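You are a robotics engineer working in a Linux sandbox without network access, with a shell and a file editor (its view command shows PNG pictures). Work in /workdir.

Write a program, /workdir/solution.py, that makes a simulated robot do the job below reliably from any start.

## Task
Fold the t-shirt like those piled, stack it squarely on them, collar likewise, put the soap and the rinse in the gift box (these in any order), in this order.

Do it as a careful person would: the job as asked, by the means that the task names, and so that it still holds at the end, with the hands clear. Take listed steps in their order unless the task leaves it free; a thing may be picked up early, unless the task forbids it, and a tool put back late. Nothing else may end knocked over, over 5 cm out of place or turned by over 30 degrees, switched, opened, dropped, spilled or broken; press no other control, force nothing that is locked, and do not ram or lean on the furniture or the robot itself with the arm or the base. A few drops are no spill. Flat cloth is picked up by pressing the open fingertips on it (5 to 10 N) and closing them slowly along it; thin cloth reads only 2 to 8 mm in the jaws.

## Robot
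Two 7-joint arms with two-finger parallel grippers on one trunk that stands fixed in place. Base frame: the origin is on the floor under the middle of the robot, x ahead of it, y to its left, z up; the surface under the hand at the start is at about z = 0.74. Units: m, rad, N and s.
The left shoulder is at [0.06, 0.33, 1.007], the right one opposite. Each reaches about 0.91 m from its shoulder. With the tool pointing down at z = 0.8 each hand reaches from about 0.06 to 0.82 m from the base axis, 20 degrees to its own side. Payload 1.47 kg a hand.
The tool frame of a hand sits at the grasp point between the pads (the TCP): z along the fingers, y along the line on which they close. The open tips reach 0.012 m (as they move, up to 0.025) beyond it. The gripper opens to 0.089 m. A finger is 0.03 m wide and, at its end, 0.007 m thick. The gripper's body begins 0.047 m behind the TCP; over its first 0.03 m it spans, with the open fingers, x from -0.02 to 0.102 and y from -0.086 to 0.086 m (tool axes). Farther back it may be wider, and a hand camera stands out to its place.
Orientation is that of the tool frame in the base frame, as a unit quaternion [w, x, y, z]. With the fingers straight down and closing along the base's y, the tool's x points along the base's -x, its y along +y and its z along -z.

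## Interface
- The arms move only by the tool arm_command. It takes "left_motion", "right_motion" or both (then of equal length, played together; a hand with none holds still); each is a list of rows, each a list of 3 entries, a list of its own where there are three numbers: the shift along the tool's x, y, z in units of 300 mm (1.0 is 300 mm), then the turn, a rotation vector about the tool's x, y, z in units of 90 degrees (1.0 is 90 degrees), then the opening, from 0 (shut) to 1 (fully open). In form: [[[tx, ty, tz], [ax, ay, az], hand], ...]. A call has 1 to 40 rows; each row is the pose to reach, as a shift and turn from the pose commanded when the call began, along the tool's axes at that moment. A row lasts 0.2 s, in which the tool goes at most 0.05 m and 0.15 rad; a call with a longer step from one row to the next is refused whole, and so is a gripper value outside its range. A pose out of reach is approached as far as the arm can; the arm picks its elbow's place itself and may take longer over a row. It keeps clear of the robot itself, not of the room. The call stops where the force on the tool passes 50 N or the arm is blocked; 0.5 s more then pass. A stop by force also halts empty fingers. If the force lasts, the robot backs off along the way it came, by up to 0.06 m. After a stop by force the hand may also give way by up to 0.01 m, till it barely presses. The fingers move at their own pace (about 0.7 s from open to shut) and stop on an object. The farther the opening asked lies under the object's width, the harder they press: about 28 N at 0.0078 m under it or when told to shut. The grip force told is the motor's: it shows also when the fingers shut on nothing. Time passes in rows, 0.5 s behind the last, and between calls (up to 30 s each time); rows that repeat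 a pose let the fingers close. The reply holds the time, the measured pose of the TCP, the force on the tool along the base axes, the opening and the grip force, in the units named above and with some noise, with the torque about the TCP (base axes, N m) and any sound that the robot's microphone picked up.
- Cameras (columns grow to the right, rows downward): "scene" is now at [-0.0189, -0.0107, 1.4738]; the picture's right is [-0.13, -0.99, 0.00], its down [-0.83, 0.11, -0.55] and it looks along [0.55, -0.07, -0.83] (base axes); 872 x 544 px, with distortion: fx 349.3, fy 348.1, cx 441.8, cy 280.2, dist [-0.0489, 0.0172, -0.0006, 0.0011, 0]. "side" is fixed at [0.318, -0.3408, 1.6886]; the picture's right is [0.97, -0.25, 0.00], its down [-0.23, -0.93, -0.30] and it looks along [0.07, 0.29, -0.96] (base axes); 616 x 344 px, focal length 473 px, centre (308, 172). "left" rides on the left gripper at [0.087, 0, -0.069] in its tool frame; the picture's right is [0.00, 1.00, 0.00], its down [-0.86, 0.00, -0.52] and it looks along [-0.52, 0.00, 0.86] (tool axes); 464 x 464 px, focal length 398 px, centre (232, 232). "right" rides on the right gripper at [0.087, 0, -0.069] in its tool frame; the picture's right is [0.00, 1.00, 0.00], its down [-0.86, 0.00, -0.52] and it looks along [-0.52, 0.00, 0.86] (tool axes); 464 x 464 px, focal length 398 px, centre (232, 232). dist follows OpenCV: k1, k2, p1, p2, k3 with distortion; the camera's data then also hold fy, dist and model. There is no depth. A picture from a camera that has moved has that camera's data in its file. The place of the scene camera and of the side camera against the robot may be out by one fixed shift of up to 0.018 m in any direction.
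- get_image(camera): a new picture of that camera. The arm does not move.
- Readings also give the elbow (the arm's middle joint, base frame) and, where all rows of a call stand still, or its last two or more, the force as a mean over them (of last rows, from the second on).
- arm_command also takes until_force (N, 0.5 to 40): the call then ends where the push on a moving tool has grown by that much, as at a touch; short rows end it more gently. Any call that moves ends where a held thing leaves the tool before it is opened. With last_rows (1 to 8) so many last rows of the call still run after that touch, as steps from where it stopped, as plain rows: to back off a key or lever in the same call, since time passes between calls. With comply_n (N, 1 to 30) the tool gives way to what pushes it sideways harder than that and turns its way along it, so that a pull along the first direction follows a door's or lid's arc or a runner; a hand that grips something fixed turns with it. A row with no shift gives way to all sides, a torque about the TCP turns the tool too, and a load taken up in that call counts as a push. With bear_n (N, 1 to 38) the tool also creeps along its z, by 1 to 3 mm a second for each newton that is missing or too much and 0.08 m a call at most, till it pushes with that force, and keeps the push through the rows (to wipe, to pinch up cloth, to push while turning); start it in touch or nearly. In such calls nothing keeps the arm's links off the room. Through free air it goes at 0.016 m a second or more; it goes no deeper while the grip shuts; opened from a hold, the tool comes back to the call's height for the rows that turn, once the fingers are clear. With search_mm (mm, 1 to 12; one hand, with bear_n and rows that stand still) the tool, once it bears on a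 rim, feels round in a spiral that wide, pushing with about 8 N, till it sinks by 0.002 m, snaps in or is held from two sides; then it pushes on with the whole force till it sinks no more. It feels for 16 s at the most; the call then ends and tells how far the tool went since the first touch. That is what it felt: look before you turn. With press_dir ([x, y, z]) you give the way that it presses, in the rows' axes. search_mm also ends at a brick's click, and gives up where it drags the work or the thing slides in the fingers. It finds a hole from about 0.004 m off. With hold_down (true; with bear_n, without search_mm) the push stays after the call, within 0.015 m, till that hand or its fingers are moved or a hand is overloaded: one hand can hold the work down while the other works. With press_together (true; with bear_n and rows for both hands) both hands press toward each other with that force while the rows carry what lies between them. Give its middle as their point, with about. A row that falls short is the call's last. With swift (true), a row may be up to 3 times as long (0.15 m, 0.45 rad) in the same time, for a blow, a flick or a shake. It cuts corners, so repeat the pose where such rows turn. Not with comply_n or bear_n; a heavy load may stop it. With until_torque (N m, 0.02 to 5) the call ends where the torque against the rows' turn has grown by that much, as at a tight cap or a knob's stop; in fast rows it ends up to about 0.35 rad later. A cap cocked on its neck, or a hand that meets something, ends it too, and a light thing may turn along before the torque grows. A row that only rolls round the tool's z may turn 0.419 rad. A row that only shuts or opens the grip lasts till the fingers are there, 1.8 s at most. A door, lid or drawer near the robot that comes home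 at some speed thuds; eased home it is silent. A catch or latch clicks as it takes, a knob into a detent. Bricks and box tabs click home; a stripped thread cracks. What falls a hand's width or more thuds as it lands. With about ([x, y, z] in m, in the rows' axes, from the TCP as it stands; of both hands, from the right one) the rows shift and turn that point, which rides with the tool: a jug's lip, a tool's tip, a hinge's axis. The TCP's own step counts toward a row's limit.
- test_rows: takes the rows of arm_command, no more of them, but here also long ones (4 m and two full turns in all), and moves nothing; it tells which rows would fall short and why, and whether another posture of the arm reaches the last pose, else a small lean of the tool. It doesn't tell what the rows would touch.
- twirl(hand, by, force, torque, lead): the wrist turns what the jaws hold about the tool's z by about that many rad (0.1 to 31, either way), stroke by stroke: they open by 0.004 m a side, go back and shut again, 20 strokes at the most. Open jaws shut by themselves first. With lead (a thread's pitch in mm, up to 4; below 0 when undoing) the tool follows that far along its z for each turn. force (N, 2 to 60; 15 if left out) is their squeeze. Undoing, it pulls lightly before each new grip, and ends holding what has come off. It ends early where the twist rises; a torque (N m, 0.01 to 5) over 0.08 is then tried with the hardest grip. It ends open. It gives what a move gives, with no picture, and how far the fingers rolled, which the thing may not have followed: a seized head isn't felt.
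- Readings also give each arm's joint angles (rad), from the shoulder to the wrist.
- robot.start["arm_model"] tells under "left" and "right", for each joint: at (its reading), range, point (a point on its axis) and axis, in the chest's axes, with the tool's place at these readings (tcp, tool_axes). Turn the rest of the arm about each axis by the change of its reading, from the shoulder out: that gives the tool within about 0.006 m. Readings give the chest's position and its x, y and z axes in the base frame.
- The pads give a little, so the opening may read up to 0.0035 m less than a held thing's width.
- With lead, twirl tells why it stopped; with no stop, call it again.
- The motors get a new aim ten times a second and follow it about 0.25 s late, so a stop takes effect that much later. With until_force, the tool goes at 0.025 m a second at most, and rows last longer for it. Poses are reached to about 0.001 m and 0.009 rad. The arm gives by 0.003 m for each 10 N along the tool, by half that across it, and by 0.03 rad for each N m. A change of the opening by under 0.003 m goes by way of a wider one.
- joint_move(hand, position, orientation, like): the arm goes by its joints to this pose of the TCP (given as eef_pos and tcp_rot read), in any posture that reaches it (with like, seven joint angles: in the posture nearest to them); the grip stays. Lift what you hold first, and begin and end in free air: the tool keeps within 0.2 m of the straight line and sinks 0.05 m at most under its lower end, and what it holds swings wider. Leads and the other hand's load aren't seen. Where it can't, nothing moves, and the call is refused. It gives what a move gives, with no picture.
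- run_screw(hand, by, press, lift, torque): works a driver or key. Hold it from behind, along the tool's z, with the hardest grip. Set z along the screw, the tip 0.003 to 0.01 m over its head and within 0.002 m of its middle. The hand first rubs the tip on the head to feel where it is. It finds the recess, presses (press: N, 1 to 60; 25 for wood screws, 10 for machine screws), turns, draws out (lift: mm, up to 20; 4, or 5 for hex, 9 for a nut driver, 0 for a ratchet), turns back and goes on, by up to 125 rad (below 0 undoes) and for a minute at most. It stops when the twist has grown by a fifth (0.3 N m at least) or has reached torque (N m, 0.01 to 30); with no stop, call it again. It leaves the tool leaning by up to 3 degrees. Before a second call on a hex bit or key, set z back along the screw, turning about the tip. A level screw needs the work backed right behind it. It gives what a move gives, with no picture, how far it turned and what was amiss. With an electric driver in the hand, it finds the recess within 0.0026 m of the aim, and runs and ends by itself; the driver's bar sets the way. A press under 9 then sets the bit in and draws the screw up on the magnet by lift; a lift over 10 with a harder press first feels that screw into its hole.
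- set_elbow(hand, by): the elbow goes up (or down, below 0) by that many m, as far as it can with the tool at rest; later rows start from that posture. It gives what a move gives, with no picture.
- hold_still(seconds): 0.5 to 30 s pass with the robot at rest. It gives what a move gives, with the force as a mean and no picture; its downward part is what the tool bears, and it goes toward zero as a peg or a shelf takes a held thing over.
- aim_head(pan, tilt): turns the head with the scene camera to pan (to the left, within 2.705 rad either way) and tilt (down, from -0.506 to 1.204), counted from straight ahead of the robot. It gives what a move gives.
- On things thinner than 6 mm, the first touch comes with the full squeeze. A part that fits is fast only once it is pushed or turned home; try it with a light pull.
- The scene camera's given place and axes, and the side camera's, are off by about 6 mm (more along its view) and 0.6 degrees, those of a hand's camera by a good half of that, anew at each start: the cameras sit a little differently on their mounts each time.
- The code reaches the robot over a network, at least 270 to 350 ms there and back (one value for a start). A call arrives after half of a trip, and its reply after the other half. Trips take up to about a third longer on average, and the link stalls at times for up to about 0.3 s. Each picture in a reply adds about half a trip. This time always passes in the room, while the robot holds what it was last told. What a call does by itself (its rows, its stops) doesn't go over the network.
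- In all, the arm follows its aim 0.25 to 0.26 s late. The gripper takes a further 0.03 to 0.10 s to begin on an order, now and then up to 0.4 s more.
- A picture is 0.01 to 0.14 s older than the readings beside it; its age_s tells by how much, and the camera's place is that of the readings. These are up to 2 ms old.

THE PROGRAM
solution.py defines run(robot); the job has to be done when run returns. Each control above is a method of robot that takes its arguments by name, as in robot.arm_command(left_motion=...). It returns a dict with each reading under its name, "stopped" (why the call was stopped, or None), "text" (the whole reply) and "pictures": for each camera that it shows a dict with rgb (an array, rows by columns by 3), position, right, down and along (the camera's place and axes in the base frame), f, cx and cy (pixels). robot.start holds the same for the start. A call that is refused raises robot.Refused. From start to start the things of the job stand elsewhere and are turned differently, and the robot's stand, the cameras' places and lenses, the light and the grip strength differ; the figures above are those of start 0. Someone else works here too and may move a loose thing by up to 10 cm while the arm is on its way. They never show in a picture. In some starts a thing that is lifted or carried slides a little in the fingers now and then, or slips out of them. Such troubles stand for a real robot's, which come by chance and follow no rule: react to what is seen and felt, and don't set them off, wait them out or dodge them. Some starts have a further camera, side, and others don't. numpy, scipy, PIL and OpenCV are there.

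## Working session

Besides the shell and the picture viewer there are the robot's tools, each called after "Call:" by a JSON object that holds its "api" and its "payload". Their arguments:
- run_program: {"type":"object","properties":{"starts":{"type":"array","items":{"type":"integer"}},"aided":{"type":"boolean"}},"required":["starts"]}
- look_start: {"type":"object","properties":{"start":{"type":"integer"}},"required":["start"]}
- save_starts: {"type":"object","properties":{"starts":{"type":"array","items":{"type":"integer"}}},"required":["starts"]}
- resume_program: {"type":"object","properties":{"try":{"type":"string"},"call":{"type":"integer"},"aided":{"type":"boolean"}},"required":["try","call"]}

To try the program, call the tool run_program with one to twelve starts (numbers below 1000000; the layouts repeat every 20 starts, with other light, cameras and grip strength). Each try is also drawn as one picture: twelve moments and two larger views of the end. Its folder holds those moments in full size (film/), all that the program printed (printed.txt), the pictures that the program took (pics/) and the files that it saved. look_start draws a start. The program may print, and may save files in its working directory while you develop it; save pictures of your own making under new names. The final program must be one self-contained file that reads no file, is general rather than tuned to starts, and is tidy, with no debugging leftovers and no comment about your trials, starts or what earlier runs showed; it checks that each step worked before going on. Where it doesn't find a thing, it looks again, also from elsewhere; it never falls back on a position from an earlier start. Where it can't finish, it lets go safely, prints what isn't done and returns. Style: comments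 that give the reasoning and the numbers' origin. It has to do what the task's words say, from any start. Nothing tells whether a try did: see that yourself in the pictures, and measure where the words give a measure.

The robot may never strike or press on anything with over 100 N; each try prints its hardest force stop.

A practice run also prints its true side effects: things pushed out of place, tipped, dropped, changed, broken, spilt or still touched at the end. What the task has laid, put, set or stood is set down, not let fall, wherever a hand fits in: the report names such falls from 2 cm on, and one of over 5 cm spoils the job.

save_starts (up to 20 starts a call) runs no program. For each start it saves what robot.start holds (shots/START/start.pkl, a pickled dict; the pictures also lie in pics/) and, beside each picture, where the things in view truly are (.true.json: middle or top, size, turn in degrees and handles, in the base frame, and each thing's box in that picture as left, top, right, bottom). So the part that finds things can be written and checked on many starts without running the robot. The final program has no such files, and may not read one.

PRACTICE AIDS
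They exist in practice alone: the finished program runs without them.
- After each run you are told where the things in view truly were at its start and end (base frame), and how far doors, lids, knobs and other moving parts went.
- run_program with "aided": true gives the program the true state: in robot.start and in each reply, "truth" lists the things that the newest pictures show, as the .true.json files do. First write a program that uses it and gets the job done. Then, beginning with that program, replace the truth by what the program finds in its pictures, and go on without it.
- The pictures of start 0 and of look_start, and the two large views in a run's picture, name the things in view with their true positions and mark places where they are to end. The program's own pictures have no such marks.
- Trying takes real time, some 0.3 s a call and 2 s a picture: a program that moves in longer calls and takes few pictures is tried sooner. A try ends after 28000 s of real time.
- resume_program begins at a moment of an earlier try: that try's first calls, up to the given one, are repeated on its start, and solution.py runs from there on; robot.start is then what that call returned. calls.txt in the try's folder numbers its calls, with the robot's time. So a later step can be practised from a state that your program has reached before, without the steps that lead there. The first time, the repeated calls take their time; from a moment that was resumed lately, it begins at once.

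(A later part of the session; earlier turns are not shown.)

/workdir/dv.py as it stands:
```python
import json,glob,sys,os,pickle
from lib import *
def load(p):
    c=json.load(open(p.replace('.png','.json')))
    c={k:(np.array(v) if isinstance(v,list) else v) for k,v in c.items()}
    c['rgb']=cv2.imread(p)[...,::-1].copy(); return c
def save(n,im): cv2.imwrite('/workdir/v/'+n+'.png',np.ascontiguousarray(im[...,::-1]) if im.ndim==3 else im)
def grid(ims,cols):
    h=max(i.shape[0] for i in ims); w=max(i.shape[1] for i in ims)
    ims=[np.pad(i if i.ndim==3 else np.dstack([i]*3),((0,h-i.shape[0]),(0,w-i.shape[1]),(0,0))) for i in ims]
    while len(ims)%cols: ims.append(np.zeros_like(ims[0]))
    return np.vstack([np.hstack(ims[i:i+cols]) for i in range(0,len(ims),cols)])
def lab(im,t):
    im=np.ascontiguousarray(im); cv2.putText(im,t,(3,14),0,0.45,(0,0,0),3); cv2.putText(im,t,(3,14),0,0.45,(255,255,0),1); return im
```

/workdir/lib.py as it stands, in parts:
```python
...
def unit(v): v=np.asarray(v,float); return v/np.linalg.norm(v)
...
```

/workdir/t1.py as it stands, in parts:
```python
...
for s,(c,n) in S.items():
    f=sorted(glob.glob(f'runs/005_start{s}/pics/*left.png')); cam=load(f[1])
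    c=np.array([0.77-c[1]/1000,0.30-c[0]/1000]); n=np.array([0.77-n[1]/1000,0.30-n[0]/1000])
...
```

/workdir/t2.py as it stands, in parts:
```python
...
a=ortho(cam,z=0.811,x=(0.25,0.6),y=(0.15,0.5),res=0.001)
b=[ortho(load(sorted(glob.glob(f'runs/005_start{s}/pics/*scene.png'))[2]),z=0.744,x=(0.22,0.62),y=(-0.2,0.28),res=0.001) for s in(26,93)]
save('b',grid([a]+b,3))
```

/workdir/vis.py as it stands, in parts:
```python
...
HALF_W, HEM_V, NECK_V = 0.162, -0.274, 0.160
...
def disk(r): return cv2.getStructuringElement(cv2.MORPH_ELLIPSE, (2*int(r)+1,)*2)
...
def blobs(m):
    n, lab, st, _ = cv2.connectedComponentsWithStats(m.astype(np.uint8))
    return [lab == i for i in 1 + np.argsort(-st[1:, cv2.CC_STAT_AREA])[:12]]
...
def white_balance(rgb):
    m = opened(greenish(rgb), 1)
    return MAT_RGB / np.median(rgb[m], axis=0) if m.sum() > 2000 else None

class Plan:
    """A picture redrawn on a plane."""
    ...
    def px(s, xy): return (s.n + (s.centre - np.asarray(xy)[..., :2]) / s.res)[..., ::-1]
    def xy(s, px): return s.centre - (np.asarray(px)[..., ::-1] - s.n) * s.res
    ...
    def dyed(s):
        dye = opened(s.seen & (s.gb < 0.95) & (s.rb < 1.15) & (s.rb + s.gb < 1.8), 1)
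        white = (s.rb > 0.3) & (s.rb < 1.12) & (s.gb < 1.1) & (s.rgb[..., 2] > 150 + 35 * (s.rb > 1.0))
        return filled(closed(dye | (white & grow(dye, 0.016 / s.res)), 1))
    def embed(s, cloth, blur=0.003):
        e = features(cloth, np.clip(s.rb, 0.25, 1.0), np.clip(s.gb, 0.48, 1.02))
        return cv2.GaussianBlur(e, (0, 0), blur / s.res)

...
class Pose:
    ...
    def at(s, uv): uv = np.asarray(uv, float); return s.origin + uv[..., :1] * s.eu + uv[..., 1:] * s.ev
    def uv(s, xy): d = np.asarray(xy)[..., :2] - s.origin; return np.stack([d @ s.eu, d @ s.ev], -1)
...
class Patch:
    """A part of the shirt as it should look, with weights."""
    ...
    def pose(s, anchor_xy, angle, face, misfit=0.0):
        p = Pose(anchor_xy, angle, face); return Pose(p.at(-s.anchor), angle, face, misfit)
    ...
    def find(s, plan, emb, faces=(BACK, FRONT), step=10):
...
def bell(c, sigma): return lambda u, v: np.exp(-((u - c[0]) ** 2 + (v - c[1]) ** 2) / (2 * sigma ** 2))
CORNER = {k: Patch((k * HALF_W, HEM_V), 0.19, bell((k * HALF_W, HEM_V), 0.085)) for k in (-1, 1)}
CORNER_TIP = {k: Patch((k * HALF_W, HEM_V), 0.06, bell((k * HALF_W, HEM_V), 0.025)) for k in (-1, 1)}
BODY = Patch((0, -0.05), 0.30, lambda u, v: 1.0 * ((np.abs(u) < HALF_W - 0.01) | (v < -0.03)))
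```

View /workdir/v/a.png

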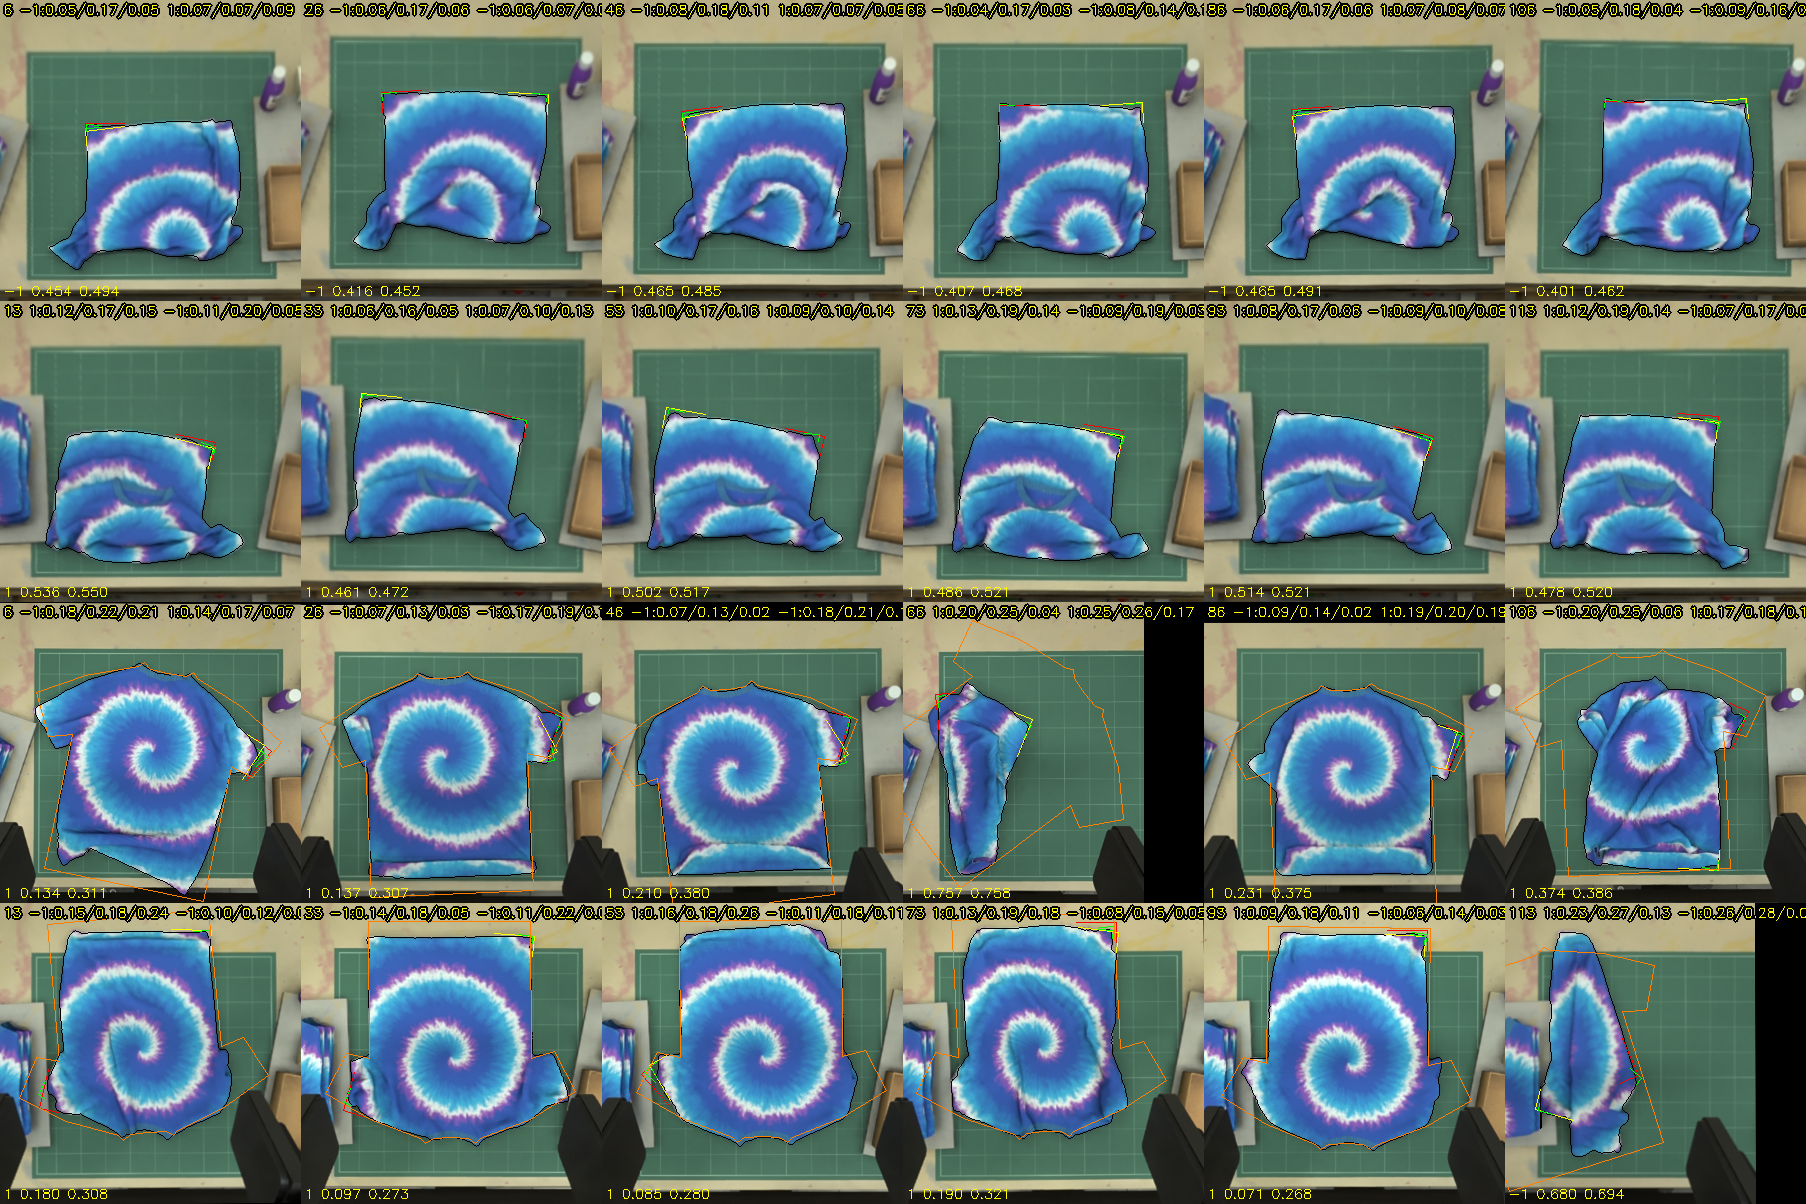

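```bash
cd /workdir; grep -h "out of reach" runs/005*/log.txt | cut -c1-160 | sort | uniq -c | head; python3 - <<'EOF'
s=open('vis.py').read()
s=s[:s.index('CORNER = {')]+'''BODY = Patch((0, -0.05), 0.30, lambda u, v: 1.0 * ((np.abs(u) < HALF_W - 0.01) | (v < -0.03)))
SKIRT = Patch((0, -0.21), 0.21, lambda u, v: np.clip((-0.10 - v) / 0.08, 0, 1))

def contour(plan, mask):
    c = max(cv2.findContours(mask.astype(np.uint8), cv2.RETR_EXTERNAL, cv2.CHAIN_APPROX_NONE)[0], key=len)
    return plan.xy(c[:, 0].astype(float))
def tips(plan, mask):
    """(point, inward direction, share of a small disk that is cloth)"""
    pts = contour(plan, mask); px = plan.px(pts).round().astype(int); m = mask.astype(np.float32)
    share = sum(cv2.filter2D(m, -1, disk(r / plan.res) / disk(r / plan.res).sum())[px[:, 1], px[:, 0]] for r in (0.010, 0.024)) / 2
    out = []; cloth = plan.grid[mask]
    for i in np.argsort(share):
        if share[i] > 0.46 and len(out) >= 4: break
        if all(np.linalg.norm(pts[i] - o[0]) > 0.03 for o in out):
            near = cloth[np.linalg.norm(cloth - pts[i], axis=1) < 0.025]
            out.append((pts[i], unit(near.mean(0) - pts[i]), float(share[i])))
    return out
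def hem_corners(plan, mask, pose):
    """for each end of the hem: (corner, direction along the hem inward, direction up the body)"""
    pts = contour(plan, mask); uv = pose.uv(pts); out = []
    for k in (-1, 1):
        i = int(np.argmax(np.where(uv[:, 1] < -0.12, k * uv[:, 0] - 1.3 * uv[:, 1], -9)))
        d = np.linalg.norm(pts - pts[i], axis=1); rel = uv - uv[i]
        hem = (d < 0.07) & (d > 0.012) & (-k * rel[:, 0] > np.abs(rel[:, 1]))
        along = unit(pts[hem].mean(0) - pts[i]) if hem.any() else -k * pose.eu
        along = unit(along - k * pose.eu)
        up = np.array([along[1], -along[0]]); up *= np.sign(up @ pose.ev)
        out.append((pts[i], along, up))
    return out
'''
open('vis.py','w').write(s)
EOF
cat > t3.py <<'EOF'
from dv import *
from vis import *
ims=[]
L=[(sorted(glob.glob(f'runs/005_start{s}/pics/*scene.png'))[2],s) for s in [6, 26, 46, 66, 86, 106, 13, 33, 53, 73, 93, 113]]+[(sorted(glob.glob(f'runs/005_start{s}/pics/*left.png'))[1],s) for s in [66,106,113,13]]+[(f'runs/004_start{s}/pics/004_left.png',s) for s in (0,4)]
for f,s in L:
    cam=load(f)
    pl=Plan(cam,white_balance(cam['rgb']),(0.47,0.03),0.3)
    m=pl.dyed()&(pl.grid[...,1]<0.262); m=blobs(m)[0]; e=pl.embed(m)
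    im=np.clip(pl.rgb,0,255).astype(np.uint8).copy()
    ps=SKIRT.find(pl,e); p=ps[0]
    cv2.polylines(im,[pl.px(p.at([(-HALF_W,-0.12),(-HALF_W,HEM_V),(HALF_W,HEM_V),(HALF_W,-0.12)])).round().astype(np.int32)],False,(255,128,0),1)
    for c,a,u in hem_corners(pl,m,p): cv2.polylines(im,[pl.px(np.array([c+a*0.04,c,c+u*0.02])).round().astype(np.int32)],False,(255,0,0),2)
    for c,d,sh in tips(pl,m):
        cv2.circle(im,pl.px(c).round().astype(int),3,(255,255,0),1); cv2.putText(im,'%d'%(sh*100),pl.px(c-d*0.03).round().astype(int)+[-8,4],0,0.4,(255,255,0),1)
    ims.append(lab(im,f'{s} {p.face} {p.misfit:.3f} {ps[1].misfit:.3f}'))
save('a',grid(ims,6))
EOF
python3 t3.py
```

```text
(no output)
```

View /workdir/v/a.png

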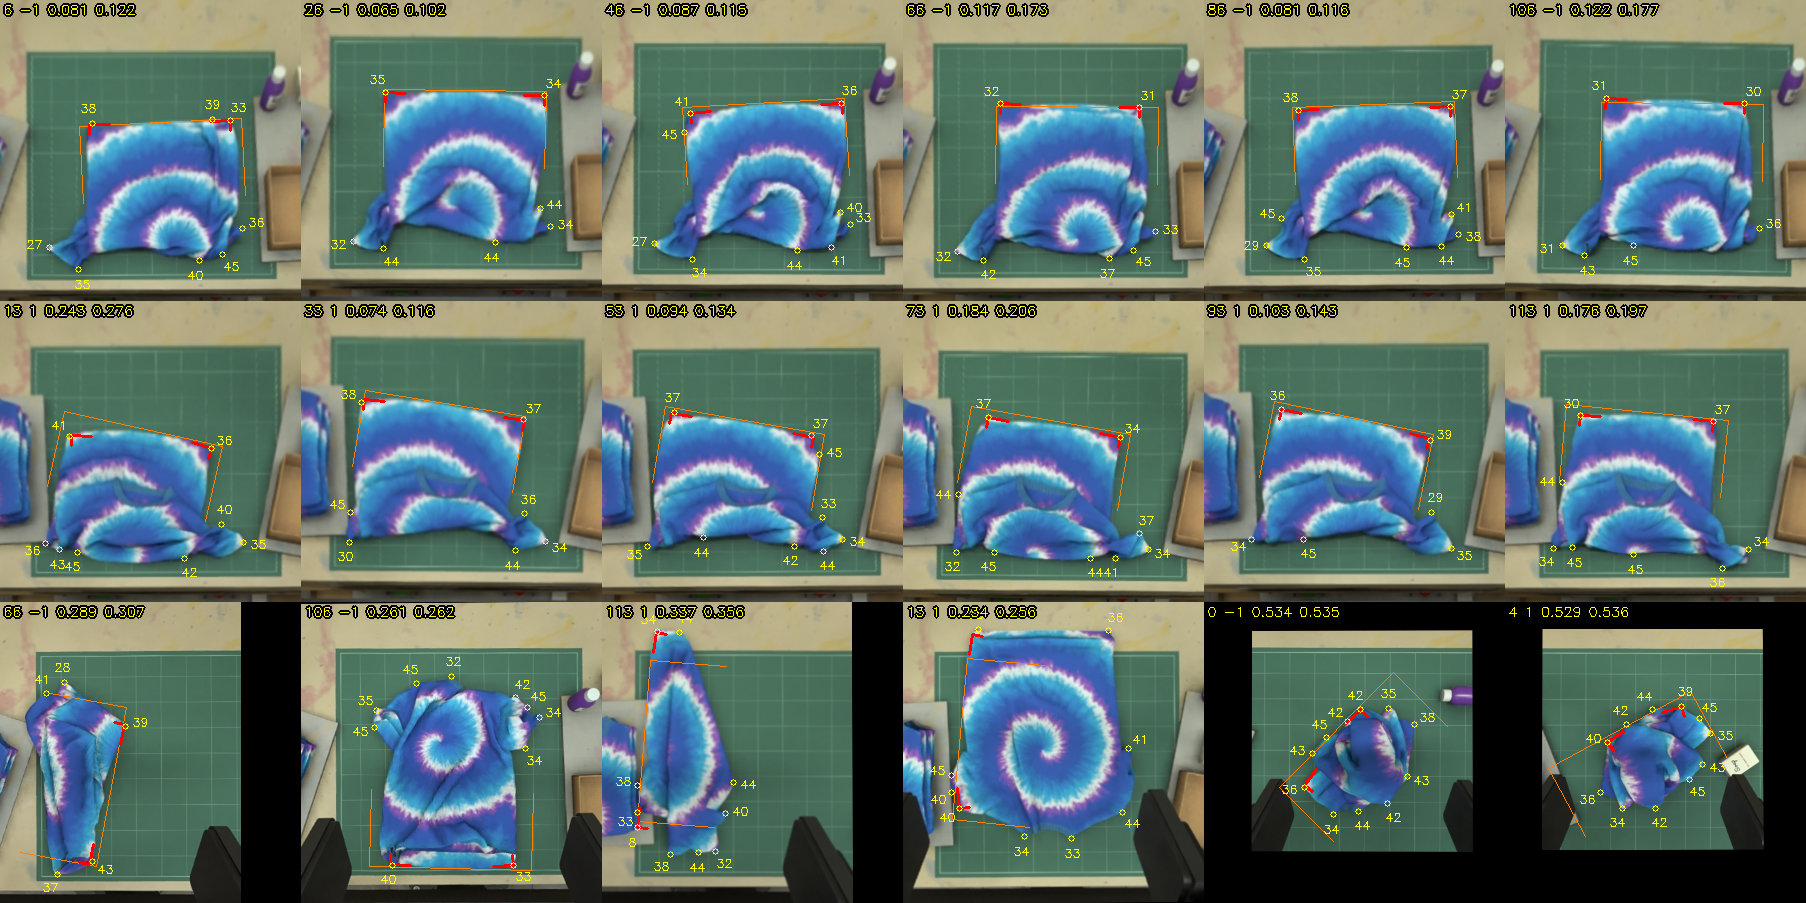

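```bash
cd /workdir; ls; cat lib.py
```

```text
__pycache__
dv.py
flat.npy
lib.py
pics
runs
shots
solution.py
start0
t1.py
t2.py
t3.py
v
vis.py
import time, math, pickle
import numpy as np, cv2
from scipy.spatial.transform import Rotation as Rot, Slerp
TABLE=0.74
def P(*a):
    with open('log.txt','a') as f: print(*a,file=f)
def q2R(q): return Rot.from_quat([q[1],q[2],q[3],q[0]]).as_matrix()
def R2q(R):
    x,y,z,w=Rot.from_matrix(R).as_quat(); return [float(w),float(x),float(y),float(z)]
DOWN=np.diag([-1.,1.,-1.])
def Rz(a): return Rot.from_rotvec([0,0,a]).as_matrix()
def Ry(a): return Rot.from_rotvec([0,a,0]).as_matrix()
def Rx(a): return Rot.from_rotvec([a,0,0]).as_matrix()
def down(yaw=0): return Rz(yaw)@DOWN
def project(c,P):
    P=np.asarray(P,float); d=P-c['position']
    x=d@c['right']; y=d@c['down']; z=d@c['along']; x=x/z;y=y/z
    if 'dist' in c:
        k1,k2,p1,p2,k3=c['dist']; r2=x*x+y*y; s=1+r2*(k1+r2*(k2+r2*k3))
        x,y=x*s+2*p1*x*y+p2*(r2+2*x*x), y*s+p1*(r2+2*y*y)+2*p2*x*y
    return np.stack([c['cx']+c['f']*x,c['cy']+c.get('fy',c['f'])*y],-1)
def rays(c,uv):
    uv=np.asarray(uv,float); sh=uv.shape[:-1]
    K=np.array([[c['f'],0,c['cx']],[0,c.get('fy',c['f']),c['cy']],[0,0,1]])
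    n=cv2.undistortPoints(uv.reshape(-1,1,2),K,np.asarray(c.get('dist',np.zeros(5)),float)).reshape(-1,2)
    d=n[:,:1]*c['right']+n[:,1:]*c['down']+c['along']
    return (d/np.linalg.norm(d,axis=1,keepdims=True)).reshape(*sh,3)
def onplane(c,uv,z=TABLE):
    d=rays(c,uv); return c['position']+d*((z-c['position'][2])/d[...,2:])
def ortho(c,z=TABLE,x=(0.15,1.15),y=(-0.75,0.75),res=0.002):
    xs=np.arange(x[1],x[0],-res); ys=np.arange(y[1],y[0],-res)
    X,Y=np.meshgrid(xs,ys,indexing='ij'); uv=project(c,np.stack([X,Y,np.full_like(X,z)],-1)).astype(np.float32)
    return cv2.remap(c['rgb'],uv[...,0]-0.5,uv[...,1]-0.5,cv2.INTER_LINEAR)
class Bot:
    def __init__(s,robot):
        s.r=robot; s.last=robot.start; s.t0=time.time()
        s.grip={h:(1.0 if s.last[h+'_finger_gap']>0.03 else 0.0) for h in('left','right')}
    def pos(s,h): return np.array(s.last[h+'_eef_pos'])
    def rot(s,h): return q2R(s.last[h+'_tcp_rot'])
    def gap(s,h): return s.last[h+'_finger_gap']
    def force(s,h): return np.array(s.last[h+'_contact_force'])
    def log(s,tag=''):
        L=s.last
        P(f"[{time.time()-s.t0:6.0f}s t={L['t']:.1f}] {tag} {'STOP' if L['stopped'] else ''}",' '.join(f"{h[0]}:{np.round(s.pos(h),3).tolist()} g={s.gap(h):.4f} F={s.force(h).tolist()}" for h in('left','right')))
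    def play(s,paths,tag='',**kw):
        """paths: {hand:[(p,R,g),...]}"""
        n=max(len(v) for v in paths.values())
        for i in range(0,n,40):
            a={}
            for h,v in paths.items():
                v=(list(v)+[v[-1]]*(n-len(v)))[i:i+40]
                p0,R0=s.pos(h),s.rot(h)
                a[h+'_motion']=[[((R0.T@(np.asarray(p)-p0))/0.3).tolist(),(Rot.from_matrix(R0.T@R).as_rotvec()/(math.pi/2)).tolist(),float(g)] for p,R,g in v]
                s.grip[h]=v[-1][2]
            s.last=s.r.arm_command(**a,**kw); s.log(tag)
            if s.last['stopped']: break
        return s.last
    def seg(s,st,goal,step=0.045,turn=0.14,n=None):
        """st, goal: {hand:(p,R,g)} -> paths"""
        if n is None:
            n=1
            for h,(p,R,g) in goal.items():
                p0,R0,g0=st[h]
                n=max(n,math.ceil(np.linalg.norm(np.asarray(p)-p0)/step),math.ceil(Rot.from_matrix(R0.T@R).magnitude()/turn))
        out={}
        for h,(p,R,g) in goal.items():
            p0,R0,g0=st[h]; rv=Rot.from_matrix(R0.T@R).as_rotvec()
            out[h]=[(p0+(np.asarray(p)-p0)*k/n,R0@Rot.from_rotvec(rv*k/n).as_matrix(),g) for k in range(1,n+1)]
        return out
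    def go(s,*ways,tag='',step=0.045,turn=0.14,**kw):
        """each way: dict(left=(p,R,g),right=..., step=, n=); None entries keep"""
        hands=[h for h in('left','right') if any(h in w for w in ways)]
        st={h:(s.pos(h),s.rot(h),s.grip[h]) for h in hands}; paths={h:[] for h in hands}
        for w in ways:
            goal={}
            for h in hands:
                v=list(w.get(h,()))+[None]*3
                goal[h]=tuple(st[h][i] if v[i] is None else (np.asarray(v[i],float) if i<2 else v[i]) for i in range(3))
            o=s.seg(st,goal,w.get('step',step),turn,w.get('n'))
            for h in hands: paths[h]+=o[h]
            st=goal
        return s.play(paths,tag,**kw)
    def pic(s,cam):
        r=s.r.get_image(camera=cam); return r['pictures'][cam]

SH={'left':np.array([0.06,0.33,1.007]),'right':np.array([0.06,-0.33,1.007])}
def wrap(a): return (a+math.pi)%(2*math.pi)-math.pi
def azim(h,p): return math.atan2(p[1]-SH[h][1],p[0]-SH[h][0])
def ori(yaw,lean=(0,0)):
    """lean: horizontal vector, fingers point that way by its length (rad)"""
    return Rot.from_rotvec([lean[1],-lean[0],0]).as_matrix()@down(yaw)
def split(R):
    z=R[:,2]; a=math.acos(np.clip(-z[2],-1,1)); n=math.hypot(z[0],z[1])
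    lean=z[:2]/n*a if n>1e-9 else np.zeros(2)
    M=Rot.from_rotvec([lean[1],-lean[0],0]).as_matrix().T@R@DOWN
    return math.atan2(M[1,0],M[0,0]),lean
def tip(gap): return 0.012+math.sqrt(0.055**2-(gap/2-0.0087)**2)-0.042
class B2(Bot):
    """state per hand: vector [x,y,z,yaw,leanx,leany,grip]"""
    def __init__(s,robot):
        super().__init__(robot); s.cmd={}
        for h in SH: s.sync(h,True)
    def sync(s,h,first=False):
        yaw,lean=split(s.rot(h)); p=s.pos(h)
        if first:
            q7=s.last[h+'_joint angles'][6]*(1 if h=='left' else -1); ref=azim(h,p)+math.pi+q7
        else: ref=s.cmd[h][3]
        s.cmd[h]=np.array([*p,ref+wrap(yaw-ref),*lean,s.grip[h]])
    def mid(s,h,p): return azim(h,p)+math.pi
    def near(s,h,p,yaw,ref=None,per=math.pi):
        m=s.mid(h,p); ref=m if ref is None else ref
        c=[yaw+k*per for k in range(-6,7) if abs(yaw+k*per-m)<2.75]
        return min(c,key=lambda a:abs(a-ref))
    def mv(s,*ways,tag='',step=0.045,turn=0.14,**kw):
        """way: dict(left=dict(p=,yaw=,lean=,g=), step=, n=)"""
        hands=[h for h in SH if any(h in w for w in ways)]
        st={h:s.cmd[h].copy() for h in hands}; rows={h:[] for h in hands}
        for w in ways:
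            goal={}; n=1
            for h in hands:
                v=st[h].copy(); d=w.get(h,{})
                if 'p' in d: v[:3]=d['p']
                if 'z' in d: v[2]=d['z']
                if 'd' in d: v[:3]+=d['d']
                if 'yaw' in d: v[3]=d['yaw']
                if 'lean' in d: v[4:6]=d['lean']
                if 'g' in d: v[6]=d['g']
                goal[h]=v; e=v-st[h]
                n=max(n,math.ceil(np.linalg.norm(e[:3])/w.get('step',step)),math.ceil((abs(e[3])+np.linalg.norm(e[4:6]))/turn))
            n=max(n,w.get('n',1))
            for h in hands: rows[h]+=[st[h]+(goal[h]-st[h])*k/n for k in range(1,n+1)]
            st=goal
        n=len(rows[hands[0]])
        for i in range(0,n,40):
            a={}
            for h in hands:
                c=s.cmd[h]; R0=ori(c[3],c[4:6])
                a[h+'_motion']=[[((R0.T@(v[:3]-c[:3]))/0.3).tolist(),(Rot.from_matrix(R0.T@ori(v[3],v[4:6])).as_rotvec()/(math.pi/2)).tolist(),float(np.clip(v[6],0,1))] for v in rows[h][i:i+40]]
            s.last=s.r.arm_command(**a,**kw)
            for h in hands:
                s.cmd[h]=rows[h][i:i+40][-1].copy(); s.grip[h]=s.cmd[h][6]
                if s.last['stopped'] or 'bear_n' in kw or 'out of reach' in s.last['text']: s.sync(h)
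            s.log(tag)
            for l in s.last['text'].split('\n'):
                if not any(l.startswith(k) for k in('t:','left_','right_','chest','head pan','left joints','right joints')): P('   >',l[:150])
            if s.last['stopped']: break
        return s.last
    def truth(s,cam='scene'):
        r=s.r.get_image(camera=cam)
        for t in r.get('truth',[]):
            if t['name'].startswith('tie'):
                P('   shirt',{k:t[k] for k in('centre','own_corners','neck','lies_open','top_z')}); return t

def unit(v): v=np.asarray(v,float); return v/np.linalg.norm(v)
def hand_balls(p,yaw,lean=(0,0),gap=0.045):
    R=ori(yaw,lean); w=gap/2+0.025
    B=[(0,gap/2,0.01,0.016),(0,-gap/2,0.01,0.016),(0,w,-0.055,0.022),(0,-w,-0.055,0.022),(0,0,-0.1,0.052),(0,0,-0.17,0.05),(0.087,0,-0.075,0.028),(0.06,0,-0.11,0.02),(0,0,-0.25,0.065)]
    B=np.array(B); return np.asarray(p)+B[:,:3]@R.T,B[:,3]
def hand_gap(a,b):
    return (np.linalg.norm(a[0][:,None]-b[0][None],axis=2)-a[1][:,None]-b[1][None]).min()
def stretch_of(h,p,yaw,lean):
    z=ori(yaw,lean)[:,2]; w=np.asarray(p)-z*0.247-SH[h]
    ax=w@z; rad=np.linalg.norm(w-ax*z)
    return math.hypot(ax,rad-0.076)
def lean_for(h,p,maxr=0.625):
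    d=unit((np.asarray(p)-SH[h])[:2])
    for a in np.arange(0,1.3,0.03):
        if stretch_of(h,p,0,d*a)<maxr: break
    return d*a
```

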